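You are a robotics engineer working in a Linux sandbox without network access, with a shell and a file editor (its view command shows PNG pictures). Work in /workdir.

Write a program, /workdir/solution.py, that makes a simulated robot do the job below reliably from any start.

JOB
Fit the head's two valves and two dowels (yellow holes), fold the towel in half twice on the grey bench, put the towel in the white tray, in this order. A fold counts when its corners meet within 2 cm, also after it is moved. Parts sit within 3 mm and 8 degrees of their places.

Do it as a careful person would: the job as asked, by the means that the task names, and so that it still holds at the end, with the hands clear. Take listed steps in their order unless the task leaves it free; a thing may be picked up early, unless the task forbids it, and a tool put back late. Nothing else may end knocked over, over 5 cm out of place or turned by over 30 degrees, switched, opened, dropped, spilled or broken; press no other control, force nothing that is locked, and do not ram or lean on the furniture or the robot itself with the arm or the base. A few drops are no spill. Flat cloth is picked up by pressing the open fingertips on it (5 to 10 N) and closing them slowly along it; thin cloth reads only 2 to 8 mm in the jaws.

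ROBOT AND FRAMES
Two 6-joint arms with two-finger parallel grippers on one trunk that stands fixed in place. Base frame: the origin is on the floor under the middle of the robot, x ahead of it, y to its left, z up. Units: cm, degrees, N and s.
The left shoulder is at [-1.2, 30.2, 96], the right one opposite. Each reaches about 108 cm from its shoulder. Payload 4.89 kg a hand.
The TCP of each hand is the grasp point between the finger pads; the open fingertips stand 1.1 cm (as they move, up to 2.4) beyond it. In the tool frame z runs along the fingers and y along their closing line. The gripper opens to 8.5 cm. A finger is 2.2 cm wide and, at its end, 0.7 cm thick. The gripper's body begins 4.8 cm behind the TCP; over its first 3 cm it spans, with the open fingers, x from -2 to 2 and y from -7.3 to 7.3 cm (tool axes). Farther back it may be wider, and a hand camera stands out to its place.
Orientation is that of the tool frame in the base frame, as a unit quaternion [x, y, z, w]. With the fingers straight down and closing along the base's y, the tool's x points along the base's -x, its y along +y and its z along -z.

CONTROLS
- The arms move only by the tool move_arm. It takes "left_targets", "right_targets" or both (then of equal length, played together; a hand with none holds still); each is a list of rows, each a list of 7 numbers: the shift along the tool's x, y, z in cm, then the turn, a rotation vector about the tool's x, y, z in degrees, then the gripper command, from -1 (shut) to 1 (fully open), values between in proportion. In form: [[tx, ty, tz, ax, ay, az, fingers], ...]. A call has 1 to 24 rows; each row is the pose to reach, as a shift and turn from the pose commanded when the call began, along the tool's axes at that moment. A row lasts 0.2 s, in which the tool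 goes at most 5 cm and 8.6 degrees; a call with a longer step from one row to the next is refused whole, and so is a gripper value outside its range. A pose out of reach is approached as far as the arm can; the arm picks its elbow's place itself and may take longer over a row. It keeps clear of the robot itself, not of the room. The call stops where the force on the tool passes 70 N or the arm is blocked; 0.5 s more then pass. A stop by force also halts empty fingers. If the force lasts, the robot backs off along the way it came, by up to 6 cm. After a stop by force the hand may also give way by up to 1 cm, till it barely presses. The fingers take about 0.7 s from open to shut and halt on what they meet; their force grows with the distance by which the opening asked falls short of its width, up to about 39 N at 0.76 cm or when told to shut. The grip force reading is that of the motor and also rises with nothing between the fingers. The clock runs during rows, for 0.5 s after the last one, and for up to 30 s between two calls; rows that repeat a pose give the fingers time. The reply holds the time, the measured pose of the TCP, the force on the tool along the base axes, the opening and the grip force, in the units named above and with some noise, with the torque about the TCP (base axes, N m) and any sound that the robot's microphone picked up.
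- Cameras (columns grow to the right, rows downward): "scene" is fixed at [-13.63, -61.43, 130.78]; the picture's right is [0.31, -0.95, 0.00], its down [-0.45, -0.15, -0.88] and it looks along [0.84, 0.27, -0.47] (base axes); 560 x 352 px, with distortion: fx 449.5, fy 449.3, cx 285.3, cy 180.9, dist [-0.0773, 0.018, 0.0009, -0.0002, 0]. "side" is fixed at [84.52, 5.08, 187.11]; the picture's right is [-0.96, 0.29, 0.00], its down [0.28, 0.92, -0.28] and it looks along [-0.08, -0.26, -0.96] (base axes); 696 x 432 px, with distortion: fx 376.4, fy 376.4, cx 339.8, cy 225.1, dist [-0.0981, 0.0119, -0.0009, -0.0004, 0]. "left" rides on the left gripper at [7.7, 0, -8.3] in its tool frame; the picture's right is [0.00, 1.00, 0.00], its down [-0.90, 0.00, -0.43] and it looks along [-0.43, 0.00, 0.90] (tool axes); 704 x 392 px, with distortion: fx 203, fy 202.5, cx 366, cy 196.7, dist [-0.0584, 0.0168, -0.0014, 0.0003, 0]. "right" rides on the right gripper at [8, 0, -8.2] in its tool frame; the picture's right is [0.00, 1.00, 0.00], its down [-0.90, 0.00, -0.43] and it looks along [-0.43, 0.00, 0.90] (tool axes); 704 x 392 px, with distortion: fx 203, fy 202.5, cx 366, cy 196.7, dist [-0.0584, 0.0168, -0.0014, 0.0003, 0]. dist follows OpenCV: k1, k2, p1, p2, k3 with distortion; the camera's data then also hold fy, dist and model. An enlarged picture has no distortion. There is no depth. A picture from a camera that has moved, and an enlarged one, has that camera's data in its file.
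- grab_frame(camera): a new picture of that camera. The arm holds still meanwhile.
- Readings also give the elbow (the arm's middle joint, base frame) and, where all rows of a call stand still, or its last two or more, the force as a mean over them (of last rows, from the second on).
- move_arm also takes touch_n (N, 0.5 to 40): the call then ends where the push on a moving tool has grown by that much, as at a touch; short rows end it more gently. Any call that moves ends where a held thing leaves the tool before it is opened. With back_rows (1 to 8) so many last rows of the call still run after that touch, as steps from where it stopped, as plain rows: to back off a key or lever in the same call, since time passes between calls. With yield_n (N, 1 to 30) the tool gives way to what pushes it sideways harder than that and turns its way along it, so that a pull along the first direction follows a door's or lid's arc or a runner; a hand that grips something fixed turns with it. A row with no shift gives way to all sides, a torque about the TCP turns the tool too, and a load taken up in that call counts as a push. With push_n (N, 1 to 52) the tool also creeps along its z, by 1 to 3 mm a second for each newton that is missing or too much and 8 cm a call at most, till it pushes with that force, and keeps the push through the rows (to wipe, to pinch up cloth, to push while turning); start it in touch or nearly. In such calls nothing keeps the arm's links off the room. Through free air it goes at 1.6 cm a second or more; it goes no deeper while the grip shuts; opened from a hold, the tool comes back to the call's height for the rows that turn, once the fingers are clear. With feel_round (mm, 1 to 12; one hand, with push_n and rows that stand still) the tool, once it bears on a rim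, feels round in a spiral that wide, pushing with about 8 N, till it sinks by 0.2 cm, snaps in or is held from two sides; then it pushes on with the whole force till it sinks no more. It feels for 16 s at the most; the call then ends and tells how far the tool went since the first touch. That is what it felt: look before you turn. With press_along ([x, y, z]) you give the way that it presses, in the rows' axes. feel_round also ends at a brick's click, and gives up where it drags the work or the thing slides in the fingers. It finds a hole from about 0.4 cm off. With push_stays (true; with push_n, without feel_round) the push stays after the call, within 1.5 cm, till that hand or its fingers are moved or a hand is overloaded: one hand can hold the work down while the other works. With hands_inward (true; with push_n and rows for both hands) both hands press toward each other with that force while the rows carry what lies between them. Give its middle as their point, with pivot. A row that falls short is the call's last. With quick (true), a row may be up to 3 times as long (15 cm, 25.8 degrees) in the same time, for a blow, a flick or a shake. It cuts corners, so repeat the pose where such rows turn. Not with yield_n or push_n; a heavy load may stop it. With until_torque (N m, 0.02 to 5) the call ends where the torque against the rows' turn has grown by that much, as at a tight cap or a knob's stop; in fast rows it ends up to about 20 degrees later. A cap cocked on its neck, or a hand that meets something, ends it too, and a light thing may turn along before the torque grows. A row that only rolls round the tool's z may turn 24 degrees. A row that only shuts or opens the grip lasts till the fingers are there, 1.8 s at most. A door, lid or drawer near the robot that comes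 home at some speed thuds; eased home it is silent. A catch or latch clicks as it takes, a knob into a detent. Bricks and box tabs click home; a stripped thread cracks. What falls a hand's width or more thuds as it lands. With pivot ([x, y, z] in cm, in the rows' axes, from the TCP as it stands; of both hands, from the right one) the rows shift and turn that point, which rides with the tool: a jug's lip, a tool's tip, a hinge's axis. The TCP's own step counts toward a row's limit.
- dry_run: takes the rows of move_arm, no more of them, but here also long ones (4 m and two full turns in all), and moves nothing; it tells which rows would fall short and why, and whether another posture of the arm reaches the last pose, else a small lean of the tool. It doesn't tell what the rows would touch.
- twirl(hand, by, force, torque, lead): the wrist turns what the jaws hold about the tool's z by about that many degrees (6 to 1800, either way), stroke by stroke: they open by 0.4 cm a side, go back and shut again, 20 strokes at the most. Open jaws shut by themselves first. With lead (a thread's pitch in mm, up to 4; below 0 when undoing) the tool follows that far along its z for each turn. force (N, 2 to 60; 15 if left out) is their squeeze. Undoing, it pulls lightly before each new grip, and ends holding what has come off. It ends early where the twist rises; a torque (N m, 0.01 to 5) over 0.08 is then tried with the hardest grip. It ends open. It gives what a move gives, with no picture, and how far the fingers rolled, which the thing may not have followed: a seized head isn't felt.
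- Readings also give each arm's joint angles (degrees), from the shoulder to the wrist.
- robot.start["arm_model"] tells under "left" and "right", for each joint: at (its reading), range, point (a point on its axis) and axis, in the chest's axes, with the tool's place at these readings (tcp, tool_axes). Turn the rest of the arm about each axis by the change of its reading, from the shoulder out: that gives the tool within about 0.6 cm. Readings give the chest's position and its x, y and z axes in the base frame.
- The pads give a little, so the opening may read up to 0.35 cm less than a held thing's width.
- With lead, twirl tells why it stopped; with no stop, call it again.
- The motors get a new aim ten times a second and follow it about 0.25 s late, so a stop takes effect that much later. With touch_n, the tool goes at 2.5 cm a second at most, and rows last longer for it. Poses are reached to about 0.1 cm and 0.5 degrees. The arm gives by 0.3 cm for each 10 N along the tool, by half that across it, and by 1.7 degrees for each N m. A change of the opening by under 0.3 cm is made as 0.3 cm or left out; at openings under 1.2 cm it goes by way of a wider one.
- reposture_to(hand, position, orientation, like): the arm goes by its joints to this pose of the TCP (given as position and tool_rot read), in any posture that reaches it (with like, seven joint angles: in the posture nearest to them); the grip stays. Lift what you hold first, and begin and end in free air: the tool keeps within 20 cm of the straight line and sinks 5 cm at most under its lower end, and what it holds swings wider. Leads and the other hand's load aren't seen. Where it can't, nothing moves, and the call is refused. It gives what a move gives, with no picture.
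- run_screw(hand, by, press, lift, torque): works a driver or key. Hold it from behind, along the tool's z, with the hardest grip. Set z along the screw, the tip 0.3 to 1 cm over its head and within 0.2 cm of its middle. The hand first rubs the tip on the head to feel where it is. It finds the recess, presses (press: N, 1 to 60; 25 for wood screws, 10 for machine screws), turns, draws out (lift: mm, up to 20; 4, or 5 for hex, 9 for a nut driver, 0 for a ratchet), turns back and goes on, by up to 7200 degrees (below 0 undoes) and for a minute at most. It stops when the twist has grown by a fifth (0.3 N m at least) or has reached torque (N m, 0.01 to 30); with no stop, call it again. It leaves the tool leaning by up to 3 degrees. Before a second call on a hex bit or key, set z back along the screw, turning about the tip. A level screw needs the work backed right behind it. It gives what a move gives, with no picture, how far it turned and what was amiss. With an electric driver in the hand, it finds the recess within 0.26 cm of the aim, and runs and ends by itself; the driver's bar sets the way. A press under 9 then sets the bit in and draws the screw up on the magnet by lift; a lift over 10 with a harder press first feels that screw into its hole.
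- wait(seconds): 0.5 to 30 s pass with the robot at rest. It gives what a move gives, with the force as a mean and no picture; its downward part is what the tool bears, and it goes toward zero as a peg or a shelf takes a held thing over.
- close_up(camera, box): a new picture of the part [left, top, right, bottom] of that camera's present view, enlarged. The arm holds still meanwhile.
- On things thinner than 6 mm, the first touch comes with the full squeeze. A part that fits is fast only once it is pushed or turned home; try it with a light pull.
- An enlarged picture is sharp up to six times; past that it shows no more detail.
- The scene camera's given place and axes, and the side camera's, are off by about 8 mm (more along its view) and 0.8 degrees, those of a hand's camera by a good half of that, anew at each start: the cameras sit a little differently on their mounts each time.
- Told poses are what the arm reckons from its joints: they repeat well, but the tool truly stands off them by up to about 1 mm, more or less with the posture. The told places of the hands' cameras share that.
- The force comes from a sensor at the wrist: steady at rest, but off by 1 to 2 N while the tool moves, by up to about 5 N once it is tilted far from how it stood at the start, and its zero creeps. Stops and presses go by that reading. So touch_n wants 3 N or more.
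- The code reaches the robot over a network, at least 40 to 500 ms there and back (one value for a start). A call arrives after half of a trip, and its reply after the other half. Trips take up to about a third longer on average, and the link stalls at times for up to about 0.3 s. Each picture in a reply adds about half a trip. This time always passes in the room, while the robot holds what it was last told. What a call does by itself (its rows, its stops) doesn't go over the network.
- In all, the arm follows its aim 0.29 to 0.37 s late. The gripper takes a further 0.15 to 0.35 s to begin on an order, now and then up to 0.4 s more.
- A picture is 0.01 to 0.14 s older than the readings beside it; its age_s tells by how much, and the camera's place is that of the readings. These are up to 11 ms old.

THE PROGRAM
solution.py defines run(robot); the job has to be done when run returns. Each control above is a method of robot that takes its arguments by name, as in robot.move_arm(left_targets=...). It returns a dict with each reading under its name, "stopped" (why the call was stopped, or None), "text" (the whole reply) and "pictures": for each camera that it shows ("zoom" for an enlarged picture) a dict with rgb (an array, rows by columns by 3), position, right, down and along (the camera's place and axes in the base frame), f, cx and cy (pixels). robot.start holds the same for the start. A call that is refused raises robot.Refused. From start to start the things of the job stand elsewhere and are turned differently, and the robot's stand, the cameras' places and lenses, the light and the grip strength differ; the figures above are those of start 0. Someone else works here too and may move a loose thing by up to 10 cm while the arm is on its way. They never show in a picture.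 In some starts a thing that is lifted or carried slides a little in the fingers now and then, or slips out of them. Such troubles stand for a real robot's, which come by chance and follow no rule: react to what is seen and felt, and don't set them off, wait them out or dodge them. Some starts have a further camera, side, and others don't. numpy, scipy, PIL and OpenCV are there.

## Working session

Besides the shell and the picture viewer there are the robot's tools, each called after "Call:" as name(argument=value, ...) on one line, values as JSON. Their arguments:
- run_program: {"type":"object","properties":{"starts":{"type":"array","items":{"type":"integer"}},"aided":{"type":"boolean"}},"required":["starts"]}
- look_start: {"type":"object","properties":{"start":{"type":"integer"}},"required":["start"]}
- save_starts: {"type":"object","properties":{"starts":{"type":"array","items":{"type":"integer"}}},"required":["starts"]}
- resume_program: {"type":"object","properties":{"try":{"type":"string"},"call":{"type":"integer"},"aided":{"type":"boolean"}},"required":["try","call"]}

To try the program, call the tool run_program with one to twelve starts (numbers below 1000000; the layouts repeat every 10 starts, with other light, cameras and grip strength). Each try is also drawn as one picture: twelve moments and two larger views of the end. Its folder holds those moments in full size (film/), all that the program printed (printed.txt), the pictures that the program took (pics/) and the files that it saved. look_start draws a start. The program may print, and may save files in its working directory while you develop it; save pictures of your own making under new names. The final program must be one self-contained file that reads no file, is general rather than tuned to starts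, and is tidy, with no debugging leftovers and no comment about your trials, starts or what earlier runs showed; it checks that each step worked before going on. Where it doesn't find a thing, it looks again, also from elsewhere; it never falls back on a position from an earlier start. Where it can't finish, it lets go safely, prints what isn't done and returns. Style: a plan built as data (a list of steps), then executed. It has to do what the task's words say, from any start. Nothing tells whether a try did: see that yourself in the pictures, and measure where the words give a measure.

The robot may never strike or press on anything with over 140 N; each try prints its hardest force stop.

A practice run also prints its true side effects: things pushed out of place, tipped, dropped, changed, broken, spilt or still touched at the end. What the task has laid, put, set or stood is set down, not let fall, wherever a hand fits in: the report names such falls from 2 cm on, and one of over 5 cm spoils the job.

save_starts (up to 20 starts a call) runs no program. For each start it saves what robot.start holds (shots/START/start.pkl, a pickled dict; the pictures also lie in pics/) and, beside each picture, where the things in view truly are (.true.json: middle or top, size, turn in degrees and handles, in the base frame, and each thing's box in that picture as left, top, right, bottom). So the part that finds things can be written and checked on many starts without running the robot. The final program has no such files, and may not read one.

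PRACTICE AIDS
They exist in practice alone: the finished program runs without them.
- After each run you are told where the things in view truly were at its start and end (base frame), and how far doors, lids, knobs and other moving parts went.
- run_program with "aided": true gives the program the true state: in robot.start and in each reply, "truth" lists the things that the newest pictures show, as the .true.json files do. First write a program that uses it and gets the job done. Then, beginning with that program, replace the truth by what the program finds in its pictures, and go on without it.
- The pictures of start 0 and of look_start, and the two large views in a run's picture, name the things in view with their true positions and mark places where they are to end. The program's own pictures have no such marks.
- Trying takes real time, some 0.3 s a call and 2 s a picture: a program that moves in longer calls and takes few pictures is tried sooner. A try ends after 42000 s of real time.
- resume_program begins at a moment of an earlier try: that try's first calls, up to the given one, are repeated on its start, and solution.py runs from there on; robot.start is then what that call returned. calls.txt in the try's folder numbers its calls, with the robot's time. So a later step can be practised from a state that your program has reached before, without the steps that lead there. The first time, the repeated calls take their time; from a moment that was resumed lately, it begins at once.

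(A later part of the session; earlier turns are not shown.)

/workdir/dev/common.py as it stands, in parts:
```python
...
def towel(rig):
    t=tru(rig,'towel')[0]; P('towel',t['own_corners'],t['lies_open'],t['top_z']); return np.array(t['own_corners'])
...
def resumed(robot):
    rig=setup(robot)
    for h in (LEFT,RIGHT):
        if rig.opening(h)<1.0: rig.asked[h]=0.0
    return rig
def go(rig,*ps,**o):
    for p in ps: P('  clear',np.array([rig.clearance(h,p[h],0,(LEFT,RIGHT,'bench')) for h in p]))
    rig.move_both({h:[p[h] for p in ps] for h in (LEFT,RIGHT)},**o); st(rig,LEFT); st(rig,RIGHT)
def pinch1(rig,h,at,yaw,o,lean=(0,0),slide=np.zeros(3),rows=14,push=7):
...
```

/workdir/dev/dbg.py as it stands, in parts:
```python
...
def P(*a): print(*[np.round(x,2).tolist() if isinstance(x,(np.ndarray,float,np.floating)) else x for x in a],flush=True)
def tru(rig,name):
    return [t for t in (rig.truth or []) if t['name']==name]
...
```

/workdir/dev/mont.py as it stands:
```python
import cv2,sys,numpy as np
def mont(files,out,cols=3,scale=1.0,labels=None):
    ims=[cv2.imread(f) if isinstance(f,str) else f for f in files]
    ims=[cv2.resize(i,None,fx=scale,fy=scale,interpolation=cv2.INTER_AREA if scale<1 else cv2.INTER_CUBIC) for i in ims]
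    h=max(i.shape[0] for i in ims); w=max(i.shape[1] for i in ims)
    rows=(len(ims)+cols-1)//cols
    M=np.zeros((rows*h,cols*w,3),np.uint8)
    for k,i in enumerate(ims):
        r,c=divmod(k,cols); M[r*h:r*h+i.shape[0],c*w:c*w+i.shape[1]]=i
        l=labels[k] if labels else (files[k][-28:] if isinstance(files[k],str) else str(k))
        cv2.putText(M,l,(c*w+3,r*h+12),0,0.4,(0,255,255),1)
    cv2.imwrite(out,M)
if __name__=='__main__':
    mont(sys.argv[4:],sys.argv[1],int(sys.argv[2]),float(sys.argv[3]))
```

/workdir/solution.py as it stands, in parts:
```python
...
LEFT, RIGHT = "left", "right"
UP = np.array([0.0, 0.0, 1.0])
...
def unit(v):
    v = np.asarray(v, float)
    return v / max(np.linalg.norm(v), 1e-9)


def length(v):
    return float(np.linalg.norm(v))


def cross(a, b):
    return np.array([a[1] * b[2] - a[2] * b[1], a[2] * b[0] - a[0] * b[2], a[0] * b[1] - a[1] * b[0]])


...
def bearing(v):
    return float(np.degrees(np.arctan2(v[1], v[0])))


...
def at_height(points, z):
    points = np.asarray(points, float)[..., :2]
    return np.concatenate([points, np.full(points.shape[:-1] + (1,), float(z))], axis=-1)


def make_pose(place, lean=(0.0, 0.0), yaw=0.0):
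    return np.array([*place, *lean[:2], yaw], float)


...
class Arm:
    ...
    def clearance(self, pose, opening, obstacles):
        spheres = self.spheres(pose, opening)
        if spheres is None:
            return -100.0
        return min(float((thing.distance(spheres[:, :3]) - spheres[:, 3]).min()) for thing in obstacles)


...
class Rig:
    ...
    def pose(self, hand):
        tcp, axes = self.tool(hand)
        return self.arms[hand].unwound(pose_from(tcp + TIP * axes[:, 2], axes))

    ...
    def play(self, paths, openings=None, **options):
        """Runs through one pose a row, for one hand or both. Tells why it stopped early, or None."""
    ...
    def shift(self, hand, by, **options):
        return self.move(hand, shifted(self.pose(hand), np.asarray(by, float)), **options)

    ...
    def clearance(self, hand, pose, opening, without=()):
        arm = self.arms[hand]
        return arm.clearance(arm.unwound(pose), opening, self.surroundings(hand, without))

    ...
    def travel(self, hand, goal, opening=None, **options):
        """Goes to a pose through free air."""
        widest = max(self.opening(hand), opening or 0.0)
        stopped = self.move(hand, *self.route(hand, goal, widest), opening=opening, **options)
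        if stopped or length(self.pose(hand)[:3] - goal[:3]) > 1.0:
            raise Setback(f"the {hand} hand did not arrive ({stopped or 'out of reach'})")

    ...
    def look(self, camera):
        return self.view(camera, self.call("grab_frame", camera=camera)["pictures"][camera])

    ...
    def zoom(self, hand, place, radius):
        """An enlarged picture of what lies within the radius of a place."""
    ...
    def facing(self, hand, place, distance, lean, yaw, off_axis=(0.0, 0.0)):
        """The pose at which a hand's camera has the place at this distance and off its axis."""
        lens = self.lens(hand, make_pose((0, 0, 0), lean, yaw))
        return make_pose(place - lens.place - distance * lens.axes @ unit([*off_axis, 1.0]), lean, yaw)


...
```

View /tmp/m.png

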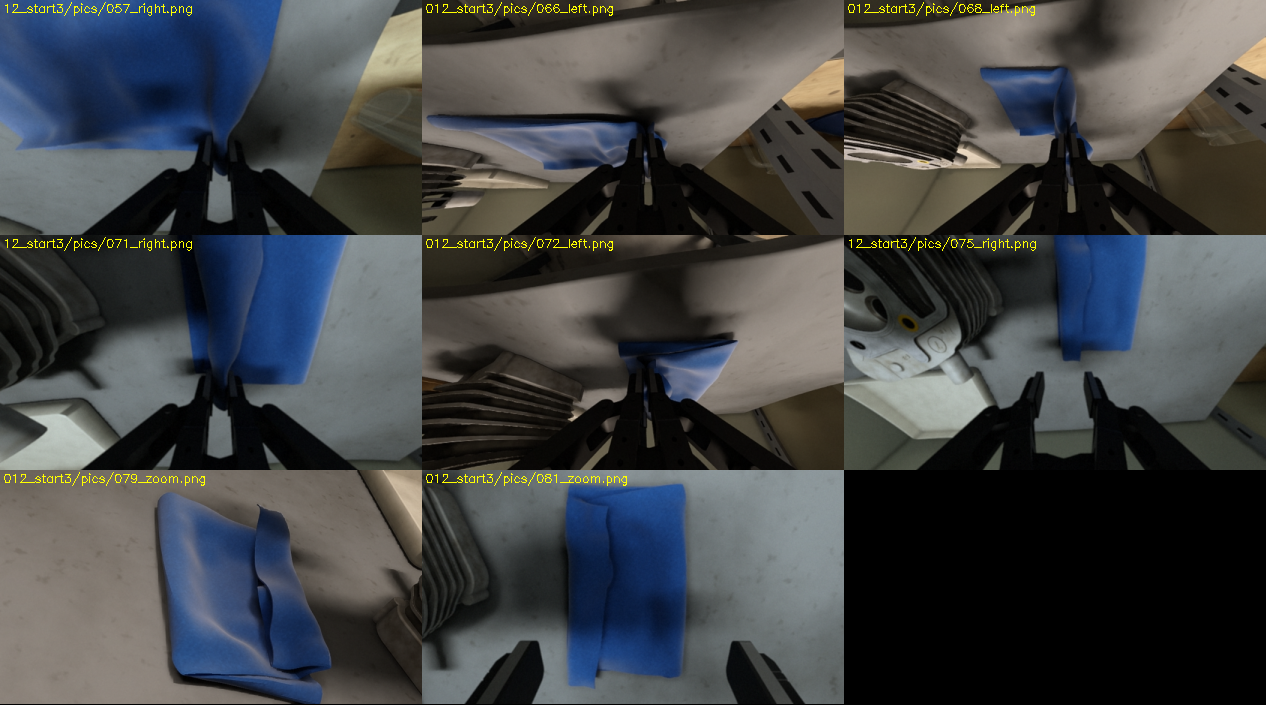

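```bash
cd /workdir
cat > dev/e11.py <<'E'
def run(robot):
    t0=time.time()
    rig=resumed(robot); rig.look('side'); C=towel(rig); K=np.array(tru(rig,'towel')[0]['corners']); P(K)
    nl=K[np.argmax(-K[:,0]+K[:,1])]; nr=K[np.argmax(-K[:,0]-K[:,1])]; fl=(C[0]+C[3])/2; fr=(C[1]+C[2])/2
    u=unit(at_height(fl-nl,0)); v=cross(UP,u); yaw=bearing(u)
    rig.travel(LEFT,make_pose((55,8,82),(25,0),0))
    dr=unit(u+v); dl=unit(v-u)
    pinch1(rig,RIGHT,fl-2.6*dr,yaw+45,5.5,2*dr,slide=-0.3*dr); rig.look(RIGHT); towel(rig)
    rig.shift(RIGHT,-1.2*UP,step=1)
    P([rig.clearance(LEFT,make_pose(at_height(nl-2.6*dl,77),-l*dl,yaw-45),6,('bench',)) for l in (10,15,20,25,30,35)])
    pinch1(rig,LEFT,nl-2.6*dl,yaw-45,5.5,-20*dl,slide=-0.3*dl); rig.look(LEFT); towel(rig)
    a={h:rig.pose(h)[:3] for h in (LEFT,RIGHT)}; b={LEFT:nr+2*v+2*u,RIGHT:fr+2*v-2*u}
    def pair(k,z): return {h:make_pose(at_height((1-k)*a[h]+k*b[h],z),(22 if h==LEFT else 0)*u,yaw+(1 if h==LEFT else -1)*(-30+45*k)) for h in a}
    go(rig,pair(0.15,80.5),pair(0.5,84.5),step=1.5); rig.look(LEFT); towel(rig)
    go(rig,pair(0.85,80.5),pair(1,75.5),step=1.5); rig.look(RIGHT); rig.look(LEFT); towel(rig)
    rig.play({h:[rig.pose(h)]*2 for h in (LEFT,RIGHT)},{h:[4,4] for h in (LEFT,RIGHT)}); towel(rig)
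    go(rig,pair(1.1,84),step=1.5); rig.look(RIGHT); towel(rig); P(tru(rig,'towel')[0]['corners'])
    rig.travel(LEFT,make_pose((52,-3,84),(60,-10),-170),opening=8.5)
    rig.zoom(LEFT,np.array([74,-14,73]),10)
    rig.travel(RIGHT,rig.facing(RIGHT,np.array([74,-14,73]),28,(-15,0),0),opening=8.5)
    rig.zoom(RIGHT,np.array([74,-14,73]),13); towel(rig)
    P(time.time()-t0)
E
cat src/[0-4]*.py dev/dbg.py dev/common.py dev/e11.py > solution.py
```

```text
(no output)
```

Call:
resume_program(try="008_start3", call=33, aided=true)

```text
start 3: the program ran to its end; ended at 124 s after 30 calls; force stops 0; side effects: none; picture: runs/013_start3/film.png
truly, at the start (base frame, cm): scraped cylinder head middle [72.7, -37.9, 78.0], turned -70.0 degrees; big lapped valve middle [72.6, -72.2, 73.8], turned -55.0 degrees; small lapped valve middle [71.4, -58.5, 73.7], turned 133.0 degrees; dowel sleeve middle [61.5, -53.4, 77.6], turned -90.0 degrees; dowel sleeve middle [61.5, -56.8, 77.6], turned -90.0 degrees; towel middle [77.8, -14.3, 74.7], its own corners [[75.9, -19.8, 73.1], [87.4, -20.1, 76.1], [87.9, -2.1, 73.5], [63.0, -10.3, 73.1]], 34% lying open; grey bench top [83.5, -28.8, 73.0], turned -90.0 degrees; white tray top [95.7, -53.8, 73.4], turned -90.0 degrees; valve block middle [66.3, -55.1, 75.2], turned -90.0 degrees
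truly, at the end (base frame, cm): scraped cylinder head middle [72.7, -37.9, 78.0], turned -70.0 degrees; big lapped valve middle [72.6, -72.2, 73.8], turned -55.0 degrees; small lapped valve middle [71.4, -58.5, 73.7], turned 133.0 degrees; dowel sleeve middle [61.5, -53.4, 77.6], turned -90.0 degrees; dowel sleeve middle [61.5, -56.8, 77.6], turned -90.0 degrees; towel middle [74.3, -17.1, 73.6], its own corners [[81.4, -26.1, 73.6], [83.6, -21.3, 73.1], [85.6, -19.5, 73.2], [83.5, -27.4, 74.1]], 30% lying open; grey bench top [83.5, -28.8, 73.0], turned -90.0 degrees; white tray top [95.7, -53.8, 73.4], turned -90.0 degrees; valve block middle [66.3, -55.1, 75.2], turned -90.0 degrees
towel [[85.3, 6.6, 73.1], [82.6, -22.6, 73.1], [82.8, -21.2, 73.3], [85.3, 7.5, 73.3]] 0.49 74.9
[[65.2, 8.7, 74.0], [63.5, -21.0, 73.3], [82.6, -22.6, 73.1], [85.3, 7.5, 73.3]]
push 5 77.6 [83.38, 5.32, 72.9, 1.45, 1.38, 40.13] F [0.2, 0.2, 6.8] o 5.52 0.9
shut 6 88.7 [83.17, 5.12, 73.36, 1.81, 1.39, 40.13] F [0.6, -0.1, 7.1] o 0.89 27.0
lift 7 89.8 [83.13, 5.09, 74.97, 1.59, 1.31, 40.13] F [0.3, -0.4, 0.0] o 0.84 25.2
towel [[84.4, 6.6, 76.1], [83.4, -21.4, 73.1], [84.0, -20.0, 73.2], [84.4, 6.3, 77.2]] 0.46 77.2
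[1.7943702550442255, 3.183328519019533, 4.070952472612964, 4.219530153283108, 3.741099767259749, 3.362756013711928]
push 12 98.3 [66.97, 6.65, 73.01, 13.05, -15.41, -49.59] F [-1.4, 2.2, 6.0] o 5.52 1.1
shut 13 103.2 [67.08, 6.52, 73.4, 13.01, -15.19, -49.85] F [-1.8, 2.3, 6.9] o 0.24 30.7
lift 14 104.3 [67.03, 6.45, 75.1, 13.13, -15.23, -49.75] F [2.1, 0.0, -1.1] o 0.24 30.7
towel [[84.3, 6.8, 74.8], [83.4, -21.4, 73.1], [84.0, -20.0, 73.2], [84.4, 6.3, 76.0]] 0.44 76.8
  clear [9.69, 11.6]
  clear [10.45, 15.3]
 16 107.7 [66.36, -6.28, 84.52, 21.82, -2.07, -12.05] F [-0.1, 0.5, -1.0] o 0.24 30.5
 16 107.7 [81.96, -7.38, 84.48, 0.35, -0.11, 2.52] F [-0.5, -0.1, -0.1] o 0.36 10.5
towel [[83.9, -7.4, 84.5], [83.4, -21.4, 73.1], [84.0, -19.9, 73.2], [84.2, -6.8, 85.3]] 0.25 86.2
  clear [10.79, 6.09]
  clear [5.57, 0.27]
 18 110.9 [65.65, -19.14, 75.53, 22.15, -1.87, 10.05] F [0.0, 0.5, -0.7] o 0.24 31.0
 18 110.9 [80.88, -19.68, 75.51, -0.21, 0.15, -19.34] F [-0.7, 0.0, 1.5] o 0.36 10.7
towel [[82.6, -20.4, 75.5], [83.4, -21.4, 73.1], [85.3, -19.8, 73.2], [83.2, -20.0, 76.3]] 0.2 77.5
towel [[82.8, -18.5, 76.1], [83.5, -21.4, 73.1], [85.4, -19.6, 73.2], [81.4, -20.8, 79.2]] 0.21 79.2
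  clear [7.95, 3.19]
 22 114.7 [65.5, -21.76, 84.0, 21.94, -1.4, 15.1] F [-0.8, 0.1, -0.6] o 4.04 0.0
 22 114.7 [80.7, -22.22, 83.96, 0.18, 0.31, -23.9] F [-0.1, -0.4, 0.1] o 3.96 0.0
towel [[81.4, -26.1, 73.6], [83.6, -21.3, 73.1], [85.6, -19.5, 73.2], [83.5, -27.4, 74.1]] 0.3 76.1
[[84.5, -10.2, 74.0], [64.0, -9.9, 74.2], [65.0, -26.8, 73.2], [83.5, -27.4, 74.1]]
towel [[81.4, -26.1, 73.6], [83.6, -21.3, 73.1], [85.6, -19.5, 73.2], [83.5, -27.4, 74.1]] 0.3 76.1
199.64
```

```bash
cd /workdir; R=runs/013_start3; python3 dev/mont.py /tmp/m.png 3 0.6 $(ls $R/pics/*.png | tail -6)
```

```text
(no output)
```

View /tmp/m.png

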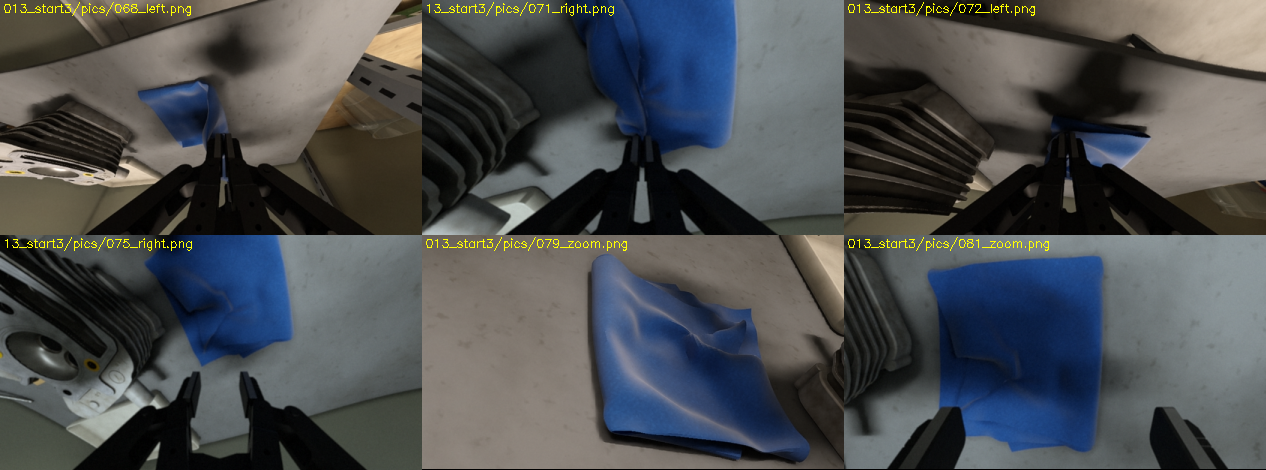

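```bash
cd /workdir
cat > dev/e12.py <<'E'
def run(robot):
    t0=time.time()
    rig=resumed(robot)
    def pair(y,z,r,x=74.5,w=24.5,dy=0): return {LEFT:make_pose((x-w/2,y-dy,z),(14,-14),-45),RIGHT:make_pose((x+w/2,y+dy,z),(r,0),0)}
    go(rig,pair(5,113,32),step=1.5); towel(rig)
    go(rig,pair(0,109,30),pair(-22,88,8),step=1.5)
    rig.look(RIGHT); rig.look(LEFT); C=towel(rig)
    m=(C[0]+C[1])/2
    go(rig,pair(m[1]-12,85,10,m[0]),step=1.5); C=towel(rig); m=(C[0]+C[1])/2; dy=(C[1,1]-C[0,1])*0.42
    go(rig,pair(m[1]-3,75,12,m[0],dy=dy),step=1.5); rig.look(RIGHT); rig.look(LEFT); towel(rig)
    rig.play({h:[rig.pose(h)]*2 for h in (LEFT,RIGHT)},{h:[4,4] for h in (LEFT,RIGHT)})
    go(rig,pair(m[1]-2,84,16,m[0],dy=dy),step=1.5)
    rig.look('side'); C=towel(rig); K=np.array(tru(rig,'towel')[0]['corners']); P(K,rig.ncall)
    nl=(C[0]+C[3])/2; nr=K[np.argmax(-K[:,0]-K[:,1])]
    v=unit(at_height(nl-nr,0)); u=cross(v,UP); yaw=bearing(u); dl=unit(v-u); dr=unit(-v-u)
    rig.travel(LEFT,make_pose((55,10,82),(0,0),-45))
    pinch1(rig,RIGHT,nr-2.6*dr,yaw+45,5.5,slide=-0.5*dr,rows=6); rig.look(RIGHT); C=towel(rig); nl=(C[0]+C[3])/2
    rig.shift(RIGHT,-1.2*UP,step=1)
    pinch1(rig,LEFT,nl-2.6*dl,yaw-45,5.5,-12*dl,slide=-0.5*dl,rows=6); rig.look(LEFT); towel(rig)
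    w=length((rig.pose(LEFT)-rig.pose(RIGHT))[:2]); P('w',w)
    def pair(x,z,l,y=-11,dx=0): return {LEFT:make_pose((x+dx,y+w/2,z),(l,-10),-45),RIGHT:make_pose((x-dx,y-w/2,z),(l/2,0),45)}
    go(rig,pair(64,88,8),pair(64,104,8),step=1.5); rig.look('side'); towel(rig)
    go(rig,pair(69,99,12),pair(84,85,25),step=1.5); rig.look(RIGHT); rig.look(LEFT); C=towel(rig)
    m=(C[1]+C[2])/2
    go(rig,pair(m[0]+9,83,14),step=1.5); C=towel(rig); m=(C[1]+C[2])/2
    go(rig,pair(m[0]+2.5,75.5,8,m[1]-1.8-w/2),step=1.5); towel(rig)
    rig.play({h:[rig.pose(h)]*2 for h in (LEFT,RIGHT)},{h:[4.5,4.5] for h in (LEFT,RIGHT)}); towel(rig)
    go(rig,pair(m[0]+2,84,8,m[1]-1.8-w/2),step=1.5); towel(rig); P(tru(rig,'towel')[0]['corners'])
    rig.travel(LEFT,make_pose((52,-3,84),(60,-10),-170),opening=8.5)
    rig.zoom(LEFT,np.array([74,-11,73]),10)
    rig.travel(RIGHT,rig.facing(RIGHT,np.array([74,-11,73]),28,(-15,0),0),opening=8.5)
    rig.zoom(RIGHT,np.array([74,-11,73]),13); towel(rig)
    P(time.time()-t0)
E
cat src/[0-4]*.py dev/dbg.py dev/common.py dev/e12.py > solution.py
```

```text
(no output)
```

Call:
resume_program(try="006_start3", call=19, aided=true)

```text
start 3: the program crashed; ended at 52 s after 5 calls; force stops 0; side effects: shop towel is still touched; picture: runs/014_start3/film.png
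truly, at the start (base frame, cm): scraped cylinder head middle [72.7, -37.9, 78.0], turned -70.0 degrees; big lapped valve middle [72.6, -72.2, 73.8], turned -55.0 degrees; small lapped valve middle [71.4, -58.5, 73.7], turned 133.0 degrees; dowel sleeve middle [61.5, -53.4, 77.6], turned -90.0 degrees; dowel sleeve middle [61.5, -56.8, 77.6], turned -90.0 degrees; towel middle [77.8, -14.3, 74.7], its own corners [[75.9, -19.8, 73.1], [87.4, -20.1, 76.1], [87.9, -2.1, 73.5], [63.0, -10.3, 73.1]], 34% lying open; grey bench top [83.5, -28.8, 73.0], turned -90.0 degrees; white tray top [95.7, -53.8, 73.4], turned -90.0 degrees; valve block middle [66.3, -55.1, 75.2], turned -90.0 degrees
truly, at the end (base frame, cm): scraped cylinder head middle [72.7, -37.9, 78.0], turned -70.0 degrees; big lapped valve middle [72.6, -72.2, 73.8], turned -55.0 degrees; small lapped valve middle [71.4, -58.5, 73.7], turned 133.0 degrees; towel middle [75.1, 1.6, 92.0], its own corners [[62.1, 5.4, 73.1], [88.9, -0.7, 73.1], [88.4, 1.3, 109.1], [60.5, 3.6, 110.7]], 10% lying open; grey bench top [83.5, -28.8, 73.0], turned -90.0 degrees; white tray top [95.7, -53.8, 73.4], turned -90.0 degrees; duct tape middle [88.4, 35.6, 112.1], turned -91.0 degrees
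  clear [8.8, 7.7]
   [1] None {'right hand out of reach, approached as far as the arm can': 'row 18 (row 18: the arm would meet the other arm; short by 0.9 cm and 3.0 degrees)'}
 1 50.7 [62.23, 5.22, 113.08, 13.95, -13.58, -44.7] F [0.3, 0.5, -0.3] o 0.2 7.3
 1 50.7 [86.54, 3.88, 112.87, 31.68, -0.36, -2.98] F [-1.9, -2.3, -1.8] o 0.24 15.6
towel [[62.4, 6.6, 73.7], [90.4, 3.2, 75.9], [88.2, 4.5, 112.3], [60.4, 7.2, 113.5]] 0.1 114.5
  clear [11.45, 12.7]
  clear [10.16, 8.46]
   [2] None {'left hand out of reach, approached as far as the arm can': 'row 4 (row 4: the arm would meet the other arm; short by 0.8 cm and 0.0 degrees)'}
Traceback (most recent call last):
  File "solution.py", line 534, in run
    go(rig,pair(0,109,30),pair(-22,88,8),step=1.5)
    ~~^^^^^^^^^^^^^^^^^^^^^^^^^^^^^^^^^^^^^^^^^^^^
  File "solution.py", line 520, in go
    rig.move_both({h:[p[h] for p in ps] for h in (LEFT,RIGHT)},**o); st(rig,LEFT); st(rig,RIGHT)
    ~~~~~~~~~~~~~^^^^^^^^^^^^^^^^^^^^^^^^^^^^^^^^^^^^^^^^^^^^^^^^^^
  File "solution.py", line 363, in move_both
    return self.play({hand: path[1:] for hand, path in paths.items()}, **options)
           ~~~~~~~~~^^^^^^^^^^^^^^^^^^^^^^^^^^^^^^^^^^^^^^^^^^^^^^^^^^^^^^^^^^^^^
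  File "solution.py", line 342, in play
    stopped = self.call("move_arm", **targets, **options)["stopped"]
              ~~~~~~~~~^^^^^^^^^^^^^^^^^^^^^^^^^^^^^^^^^^
  File "solution.py", line 477, in _c
    r=_call(self,control,**k)
  File "solution.py", line 306, in call
    reply = getattr(self.robot, control)(**arguments)
Refused: row 1 steps farther than a row can; nothing moved
```

```bash
cd /workdir; R=runs/014_start3; python3 dev/mont.py /tmp/m.png 4 0.5 $(ls $R/pics/*.png | tail -12)
```

```text
(no output)
```

View /tmp/m.png

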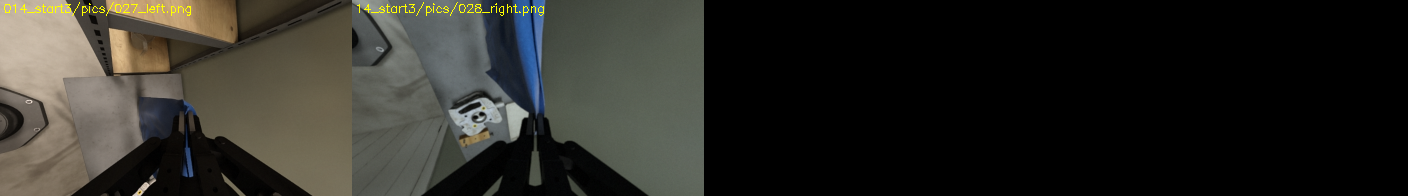

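```bash
cd /workdir && ls -la . src dev runs
```

```text
.:
total 64
drwxr-xr-x  8 agent agent  4096 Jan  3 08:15 .
drwxr-xr-x 22 root  root   4096 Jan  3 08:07 ..
drwxr-xr-x  2 agent agent  4096 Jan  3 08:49 dev
drwxr-xr-x  2 agent agent  4096 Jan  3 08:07 pics
drwxr-xr-x 15 agent agent  4096 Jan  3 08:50 runs
drwxr-xr-x 22 agent agent  4096 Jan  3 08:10 shots
-rw-r--r--  1 agent agent 27748 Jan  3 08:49 solution.py
drwxr-xr-x  2 agent agent  4096 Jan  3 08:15 src
drwxr-xr-x  3 agent agent  4096 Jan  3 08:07 start0

dev:
total 96
drwxr-xr-x 2 agent agent 4096 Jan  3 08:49 .
drwxr-xr-x 8 agent agent 4096 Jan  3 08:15 ..
-rw-r--r-- 1 agent agent 2321 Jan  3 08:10 base0.py
-rw-r--r-- 1 agent agent 2906 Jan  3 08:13 cal0.py
-rw-r--r-- 1 agent agent 2137 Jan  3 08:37 common.py
-rw-r--r-- 1 agent agent 2647 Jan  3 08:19 dbg.py
-rw-r--r-- 1 agent agent 1234 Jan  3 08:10 e1.py
-rw-r--r-- 1 agent agent 1529 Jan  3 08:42 e10.py
-rw-r--r-- 1 agent agent 1610 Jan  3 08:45 e11.py
-rw-r--r-- 1 agent agent 2244 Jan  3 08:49 e12.py
-rw-r--r-- 1 agent agent 1732 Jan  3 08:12 e2.py
-rw-r--r-- 1 agent agent 1091 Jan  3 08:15 e3.py
-rw-r--r-- 1 agent agent 1301 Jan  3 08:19 e4.py
-rw-r--r-- 1 agent agent  775 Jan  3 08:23 e5.py
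-rw-r--r-- 1 agent agent  832 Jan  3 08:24 e6.py
-rw-r--r-- 1 agent agent 1426 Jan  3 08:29 e7.py
-rw-r--r-- 1 agent agent 1214 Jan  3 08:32 e8.py
-rw-r--r-- 1 agent agent 1519 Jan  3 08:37 e9.py
-rw-r--r-- 1 agent agent 1074 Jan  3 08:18 lib.py
-rw-r--r-- 1 agent agent 3046 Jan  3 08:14 model0.py
-rw-r--r-- 1 agent agent  781 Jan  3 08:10 mont.py
-rw-r--r-- 1 agent agent  255 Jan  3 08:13 pk.py
-rw-r--r-- 1 agent agent 1547 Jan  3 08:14 room0.py
-rw-r--r-- 1 agent agent  746 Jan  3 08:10 truths.py

runs:
total 60
drwxr-xr-x 15 agent agent 4096 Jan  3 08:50 .
drwxr-xr-x  8 agent agent 4096 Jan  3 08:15 ..
drwxr-xr-x  4 agent agent 4096 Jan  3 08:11 002_start0
drwxr-xr-x  4 agent agent 4096 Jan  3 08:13 003_start3
drwxr-xr-x  4 agent agent 4096 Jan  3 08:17 004_start3
drwxr-xr-x  4 agent agent 4096 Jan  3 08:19 005_start3
drwxr-xr-x  4 agent agent 4096 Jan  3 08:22 006_start3
drwxr-xr-x  4 agent agent 4096 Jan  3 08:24 007_start3
drwxr-xr-x  4 agent agent 4096 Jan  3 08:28 008_start3
drwxr-xr-x  4 agent agent 4096 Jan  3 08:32 009_start3
drwxr-xr-x  4 agent agent 4096 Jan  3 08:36 010_start3
drwxr-xr-x  4 agent agent 4096 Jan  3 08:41 011_start3
drwxr-xr-x  4 agent agent 4096 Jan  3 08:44 012_start3
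drwxr-xr-x  4 agent agent 4096 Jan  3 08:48 013_start3
drwxr-xr-x  4 agent agent 4096 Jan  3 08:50 014_start3

src:
total 36
drwxr-xr-x 2 agent agent 4096 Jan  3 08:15 .
drwxr-xr-x 8 agent agent 4096 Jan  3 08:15 ..
-rw-r--r-- 1 agent agent 2584 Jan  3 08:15 10_geometry.py
-rw-r--r-- 1 agent agent 4881 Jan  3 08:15 20_arm.py
-rw-r--r-- 1 agent agent 3434 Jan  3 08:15 30_view.py
-rw-r--r-- 1 agent agent 9821 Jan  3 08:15 40_rig.py
```

```bash
cd /workdir && cat src/10_geometry.py src/20_arm.py src/30_view.py
```

```text
"""Fits two valves and two dowels into a cylinder head, folds a towel twice and lays it in a tray.

Units are cm, degrees and N. A pose is [x, y, z, lean_x, lean_y, yaw]: the place of the shut
fingertips, how far the fingers point from straight down toward +x and +y, and their roll.
"""
import itertools

import cv2
import numpy as np
from scipy import ndimage
from scipy.optimize import least_squares, minimize
from scipy.spatial.transform import Rotation

# ---------------------------------------------------------------- geometry

LEFT, RIGHT = "left", "right"
UP = np.array([0.0, 0.0, 1.0])
FINGERS_DOWN = np.diag([-1.0, 1.0, -1.0])
TIP = 2.4
FULL_OPENING = 8.53


class Setback(Exception):
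    """A step did not work out."""


def unit(v):
    v = np.asarray(v, float)
    return v / max(np.linalg.norm(v), 1e-9)


def length(v):
    return float(np.linalg.norm(v))


def cross(a, b):
    return np.array([a[1] * b[2] - a[2] * b[1], a[2] * b[0] - a[0] * b[2], a[0] * b[1] - a[1] * b[0]])


def wrap(angle):
    return (angle + 180.0) % 360.0 - 180.0


def bearing(v):
    return float(np.degrees(np.arctan2(v[1], v[0])))


def heading(angle):
    return np.array([np.cos(np.radians(angle)), np.sin(np.radians(angle)), 0.0])


def turn(rotation_vector):
    return cv2.Rodrigues(np.radians(np.asarray(rotation_vector, float)))[0]


def turn_of(matrix):
    return Rotation.from_matrix(matrix).as_rotvec(degrees=True)


def at_height(points, z):
    points = np.asarray(points, float)[..., :2]
    return np.concatenate([points, np.full(points.shape[:-1] + (1,), float(z))], axis=-1)


def make_pose(place, lean=(0.0, 0.0), yaw=0.0):
    return np.array([*place, *lean[:2], yaw], float)


def shifted(pose, shift):
    return np.r_[pose[:3] + shift, pose[3:]]


def axes_of(pose):
    return turn([pose[4], -pose[3], 0.0]) @ turn([0.0, 0.0, pose[5]]) @ FINGERS_DOWN


def pose_from(place, axes):
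    along = axes[:, 2]
    lean = unit(along[:2]) * np.degrees(np.arctan2(length(along[:2]), -along[2]))
    upright = turn([-lean[1], lean[0], 0.0]) @ axes
    return make_pose(place, lean, bearing(-upright[:, 0]))


def between(start, end, step, angle):
    """The poses after start up to end, at most step cm and angle degrees apart."""
    change = end - start
    count = max(length(change[:3]) / step, 1.1 * length(change[3:]) / angle, 1.0)
    return np.linspace(start, end, int(np.ceil(count)) + 1)[1:]


def tip_retreat(opening):
    """How far the fingertips stand behind their shut place at this opening."""
    return 5.7 - np.sqrt(5.7 ** 2 - (opening / 2 - 0.6) ** 2)


# ---------------------------------------------------------------- arms and clearance

class Box:
    """An upright box that the arms keep clear of."""

    def __init__(self, middle, size, yaw=0.0):
        self.middle, self.half = np.asarray(middle, float), np.asarray(size, float) / 2
        self.axes = turn([0.0, 0.0, yaw])

    @classmethod
    def spanning(cls, low, high):
        return cls(np.add(low, high) / 2, np.subtract(high, low))

    def distance(self, points):
        beyond = np.abs((points - self.middle) @ self.axes) - self.half
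        return np.linalg.norm(np.maximum(beyond, 0), axis=-1) + np.minimum(beyond.max(axis=-1), 0)


def hand_spheres(opening):
    """Spheres (x, y, z, radius) that cover the hand, in tool axes from the shut fingertips."""
    end, gap = -tip_retreat(opening), opening / 2
    spheres = [(0, 0, z, 4.6) for z in (-14, -17, -20, -23)] + [(0, 0, -28, 5.8)]
    spheres += [(-4.2, 0, -11.8, 2.6), (-4.2, 0, -13.8, 2.6), (8.2, 0.7, -12.4, 2.8), (8.2, -0.7, -12.4, 2.8)]
    for side in (-1, 1):
        spheres += [(x, side * (gap + 0.35), end - 0.35, 0.4) for x in (-0.75, 0, 0.75)]
        spheres += [(x, side * (gap + 0.65), end - z, 0.7) for x in (-0.5, 0.5) for z in (1.4, 2.4, 3.4)]
        joint = np.array([0, side * (gap + 1.7), end - 5.2, 1.8])
        knuckle = np.array([0, side * (5.4 + 0.1 * opening), -9.3 - 0.2 * opening, 1.9])
        spheres += [*np.linspace(joint, knuckle, 4), (0, side * 1.5, -9.5, 2.7)]
    return np.array(spheres, float)


class Arm:
    """Kinematics of one arm in its elbow-up, wrist-down posture."""

    def __init__(self, model, chest):
        points, axes = np.array(model["point"]), np.array(model["axis"])
        self.base = points[0] + chest
        self.offset = (points[5] - points[0]) @ axes[1]
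        self.forearm_offset = (points[4] - points[0]) @ axes[1]
        self.upper = length(cross(points[3] - points[1], axes[1]))
        self.fore = length(points[4] - points[3])
        self.wrist = abs((points[6] - points[5]) @ axes[5])
        self.hand = abs((np.array(model["tcp"]) - points[5]) @ axes[6]) + TIP

    def solve(self, pose):
        """Spheres that cover the arm's links, the roll of the last joint and the arm's bearing."""
        axes = axes_of(pose)
        centre = pose[:3] - self.hand * axes[:, 2] - self.base
        radius = length(centre[:2])
        if radius < 25:
            return None
        aim = bearing(centre) - np.degrees(np.arcsin(self.offset / radius))
        out, side = heading(aim), heading(aim + 90)
        link = cross(side, axes[:, 2])
        if length(link) < 0.35:
            return None
        link = unit(link)
        wrist = centre + self.wrist * link - self.offset * side
        span = length(wrist)
        if not 25 < span < self.upper + self.fore - 1.0:
            return None
        along = (self.upper ** 2 - self.fore ** 2 + span ** 2) / (2 * span)
        elbow = along * wrist / span + np.sqrt(self.upper ** 2 - along ** 2) * cross(wrist / span, side)
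        if link @ out > 0.5:
            return None
        inward = np.sign(self.offset) * side
        spheres = [(*(p + self.forearm_offset * side), 5.0) for p in np.linspace(elbow, wrist, 8)]
        spheres += [(*(wrist - 1.0 * inward), 5.5), (*(wrist + 7 * inward), 5.0), (*elbow, 8.0)]
        spheres += [(*(centre + k * link), 5.3) for k in (5.0, self.wrist + 1.5)]
        spheres = np.array(spheres) + [*self.base, 0.0]
        roll = np.degrees(np.arctan2(link @ axes[:, 1], link @ axes[:, 0]))
        return spheres, roll, aim

    def unwound(self, pose):
        """The same pose, with the yaw that lies within the last joint's range."""
        solved = self.solve(pose)
        if solved is None:
            return pose
        near = solved[1] + solved[2]
        return np.r_[pose[:5], near + wrap(pose[5] - near)]

    def spheres(self, pose, opening):
        """Spheres that cover the hand and the arm, or None where the pose is out of reach."""
        solved = self.solve(pose)
        if solved is None or abs(solved[1]) > 168 or abs(pose[5] - solved[1] - solved[2]) > 120:
            return None
        hand = hand_spheres(opening)
        hand[:, :3] = pose[:3] + hand[:, :3] @ axes_of(pose).T
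        return np.vstack([hand, solved[0]])

    def clearance(self, pose, opening, obstacles):
        spheres = self.spheres(pose, opening)
        if spheres is None:
            return -100.0
        return min(float((thing.distance(spheres[:, :3]) - spheres[:, 3]).min()) for thing in obstacles)


class Spheres:
    """An obstacle that is made up of spheres."""

    def __init__(self, spheres):
        self.spheres = np.asarray(spheres, float)

    def distance(self, points):
        apart = np.linalg.norm(points[..., None, :] - self.spheres[:, :3], axis=-1)
        return (apart - self.spheres[:, 3]).min(axis=-1)


# ---------------------------------------------------------------- pictures

class View:
    """A picture with its camera; mount is the camera's shift and turn from its told place."""

    def __init__(self, picture, mount=np.zeros(6), hidden=()):
        self.picture, self.hidden = picture, hidden
        self.rgb = np.asarray(picture["rgb"])
        left, _, right = np.linalg.svd(np.array([picture[k] for k in ("right", "down", "along")]).T)
        self.place = np.asarray(picture["position"]) + left @ right @ mount[:3]
        self.axes = left @ right @ turn(mount[3:])
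        self.focal = np.array([picture["f"], picture.get("fy") or picture["f"]])
        self.centre = np.array([picture["cx"], picture["cy"]])
        self.dist = np.zeros(5) if picture.get("dist") is None else np.asarray(picture["dist"], float)

    def project(self, points):
        local = (np.asarray(points, float) - self.place) @ self.axes
        depth = np.maximum(local[..., 2], 1e-3)
        x, y = np.clip(local[..., 0] / depth, -9, 9), np.clip(local[..., 1] / depth, -9, 9)
        k1, k2, p1, p2, k3 = self.dist
        r2 = x * x + y * y
        radial = 1 + r2 * (k1 + r2 * (k2 + r2 * k3))
        bent = [x * radial + 2 * p1 * x * y + p2 * (r2 + 2 * x * x),
                y * radial + p1 * (r2 + 2 * y * y) + 2 * p2 * x * y]
        return np.stack(bent, axis=-1) * self.focal + self.centre

    def rays(self, pixels):
        plain = (np.asarray(pixels, float).reshape(-1, 1, 2) - self.centre) / self.focal
        plain = cv2.undistortPoints(plain, np.eye(3), self.dist)[:, 0]
        return at_height(plain, 1.0) @ self.axes.T

    def on_level(self, pixels, z):
        rays = self.rays(pixels)
        return self.place + rays * ((z - self.place[2]) / rays[:, 2:])

    def sample(self, image, points):
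        """The image's values where the points show; zero outside of it."""
        pixels = self.project(points).astype(np.float32)
        grid = pixels.reshape(-1, pixels.shape[-2], 2)
        values = cv2.remap(image, grid[..., 0], grid[..., 1], cv2.INTER_LINEAR)
        return values.reshape(pixels.shape[:-1] + image.shape[2:])

    def smooth(self, sigma):
        return cv2.GaussianBlur(self.rgb.astype(np.float32), (0, 0), sigma)

    def open_part(self):
        """An image that is 1 where the robot is not in the way."""
        mask = np.ones(self.rgb.shape[:2], np.float32)
        for corners in self.hidden:
            if ((corners - self.place) @ self.axes[:, 2]).min() > 0.3:
                pixels = np.clip(self.project(corners), -5000, 5000).astype(np.int32)
                cv2.fillConvexPoly(mask, cv2.convexHull(pixels), 0.0)
        return mask


class Chart:
    """A level grid of places, rows along x and columns along y, with scale cells per cm."""

    def __init__(self, low, high, scale):
        self.low, self.scale = np.asarray(low[:2], float), scale
        xs, ys = (np.arange(low[k], high[k], 1 / scale) for k in (0, 1))
        self.places = np.stack(np.meshgrid(xs, ys, indexing="ij"), axis=-1)

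    def draw(self, view, image, z):
        return view.sample(image, at_height(self.places, z))

    def place(self, cells):
        """The places of cells that are given as (column, row)."""
        return self.low + np.asarray(cells, float)[..., ::-1] / self.scale

    def cell(self, places):
        return ((np.asarray(places, float)[..., :2] - self.low) * self.scale)[..., ::-1]
```

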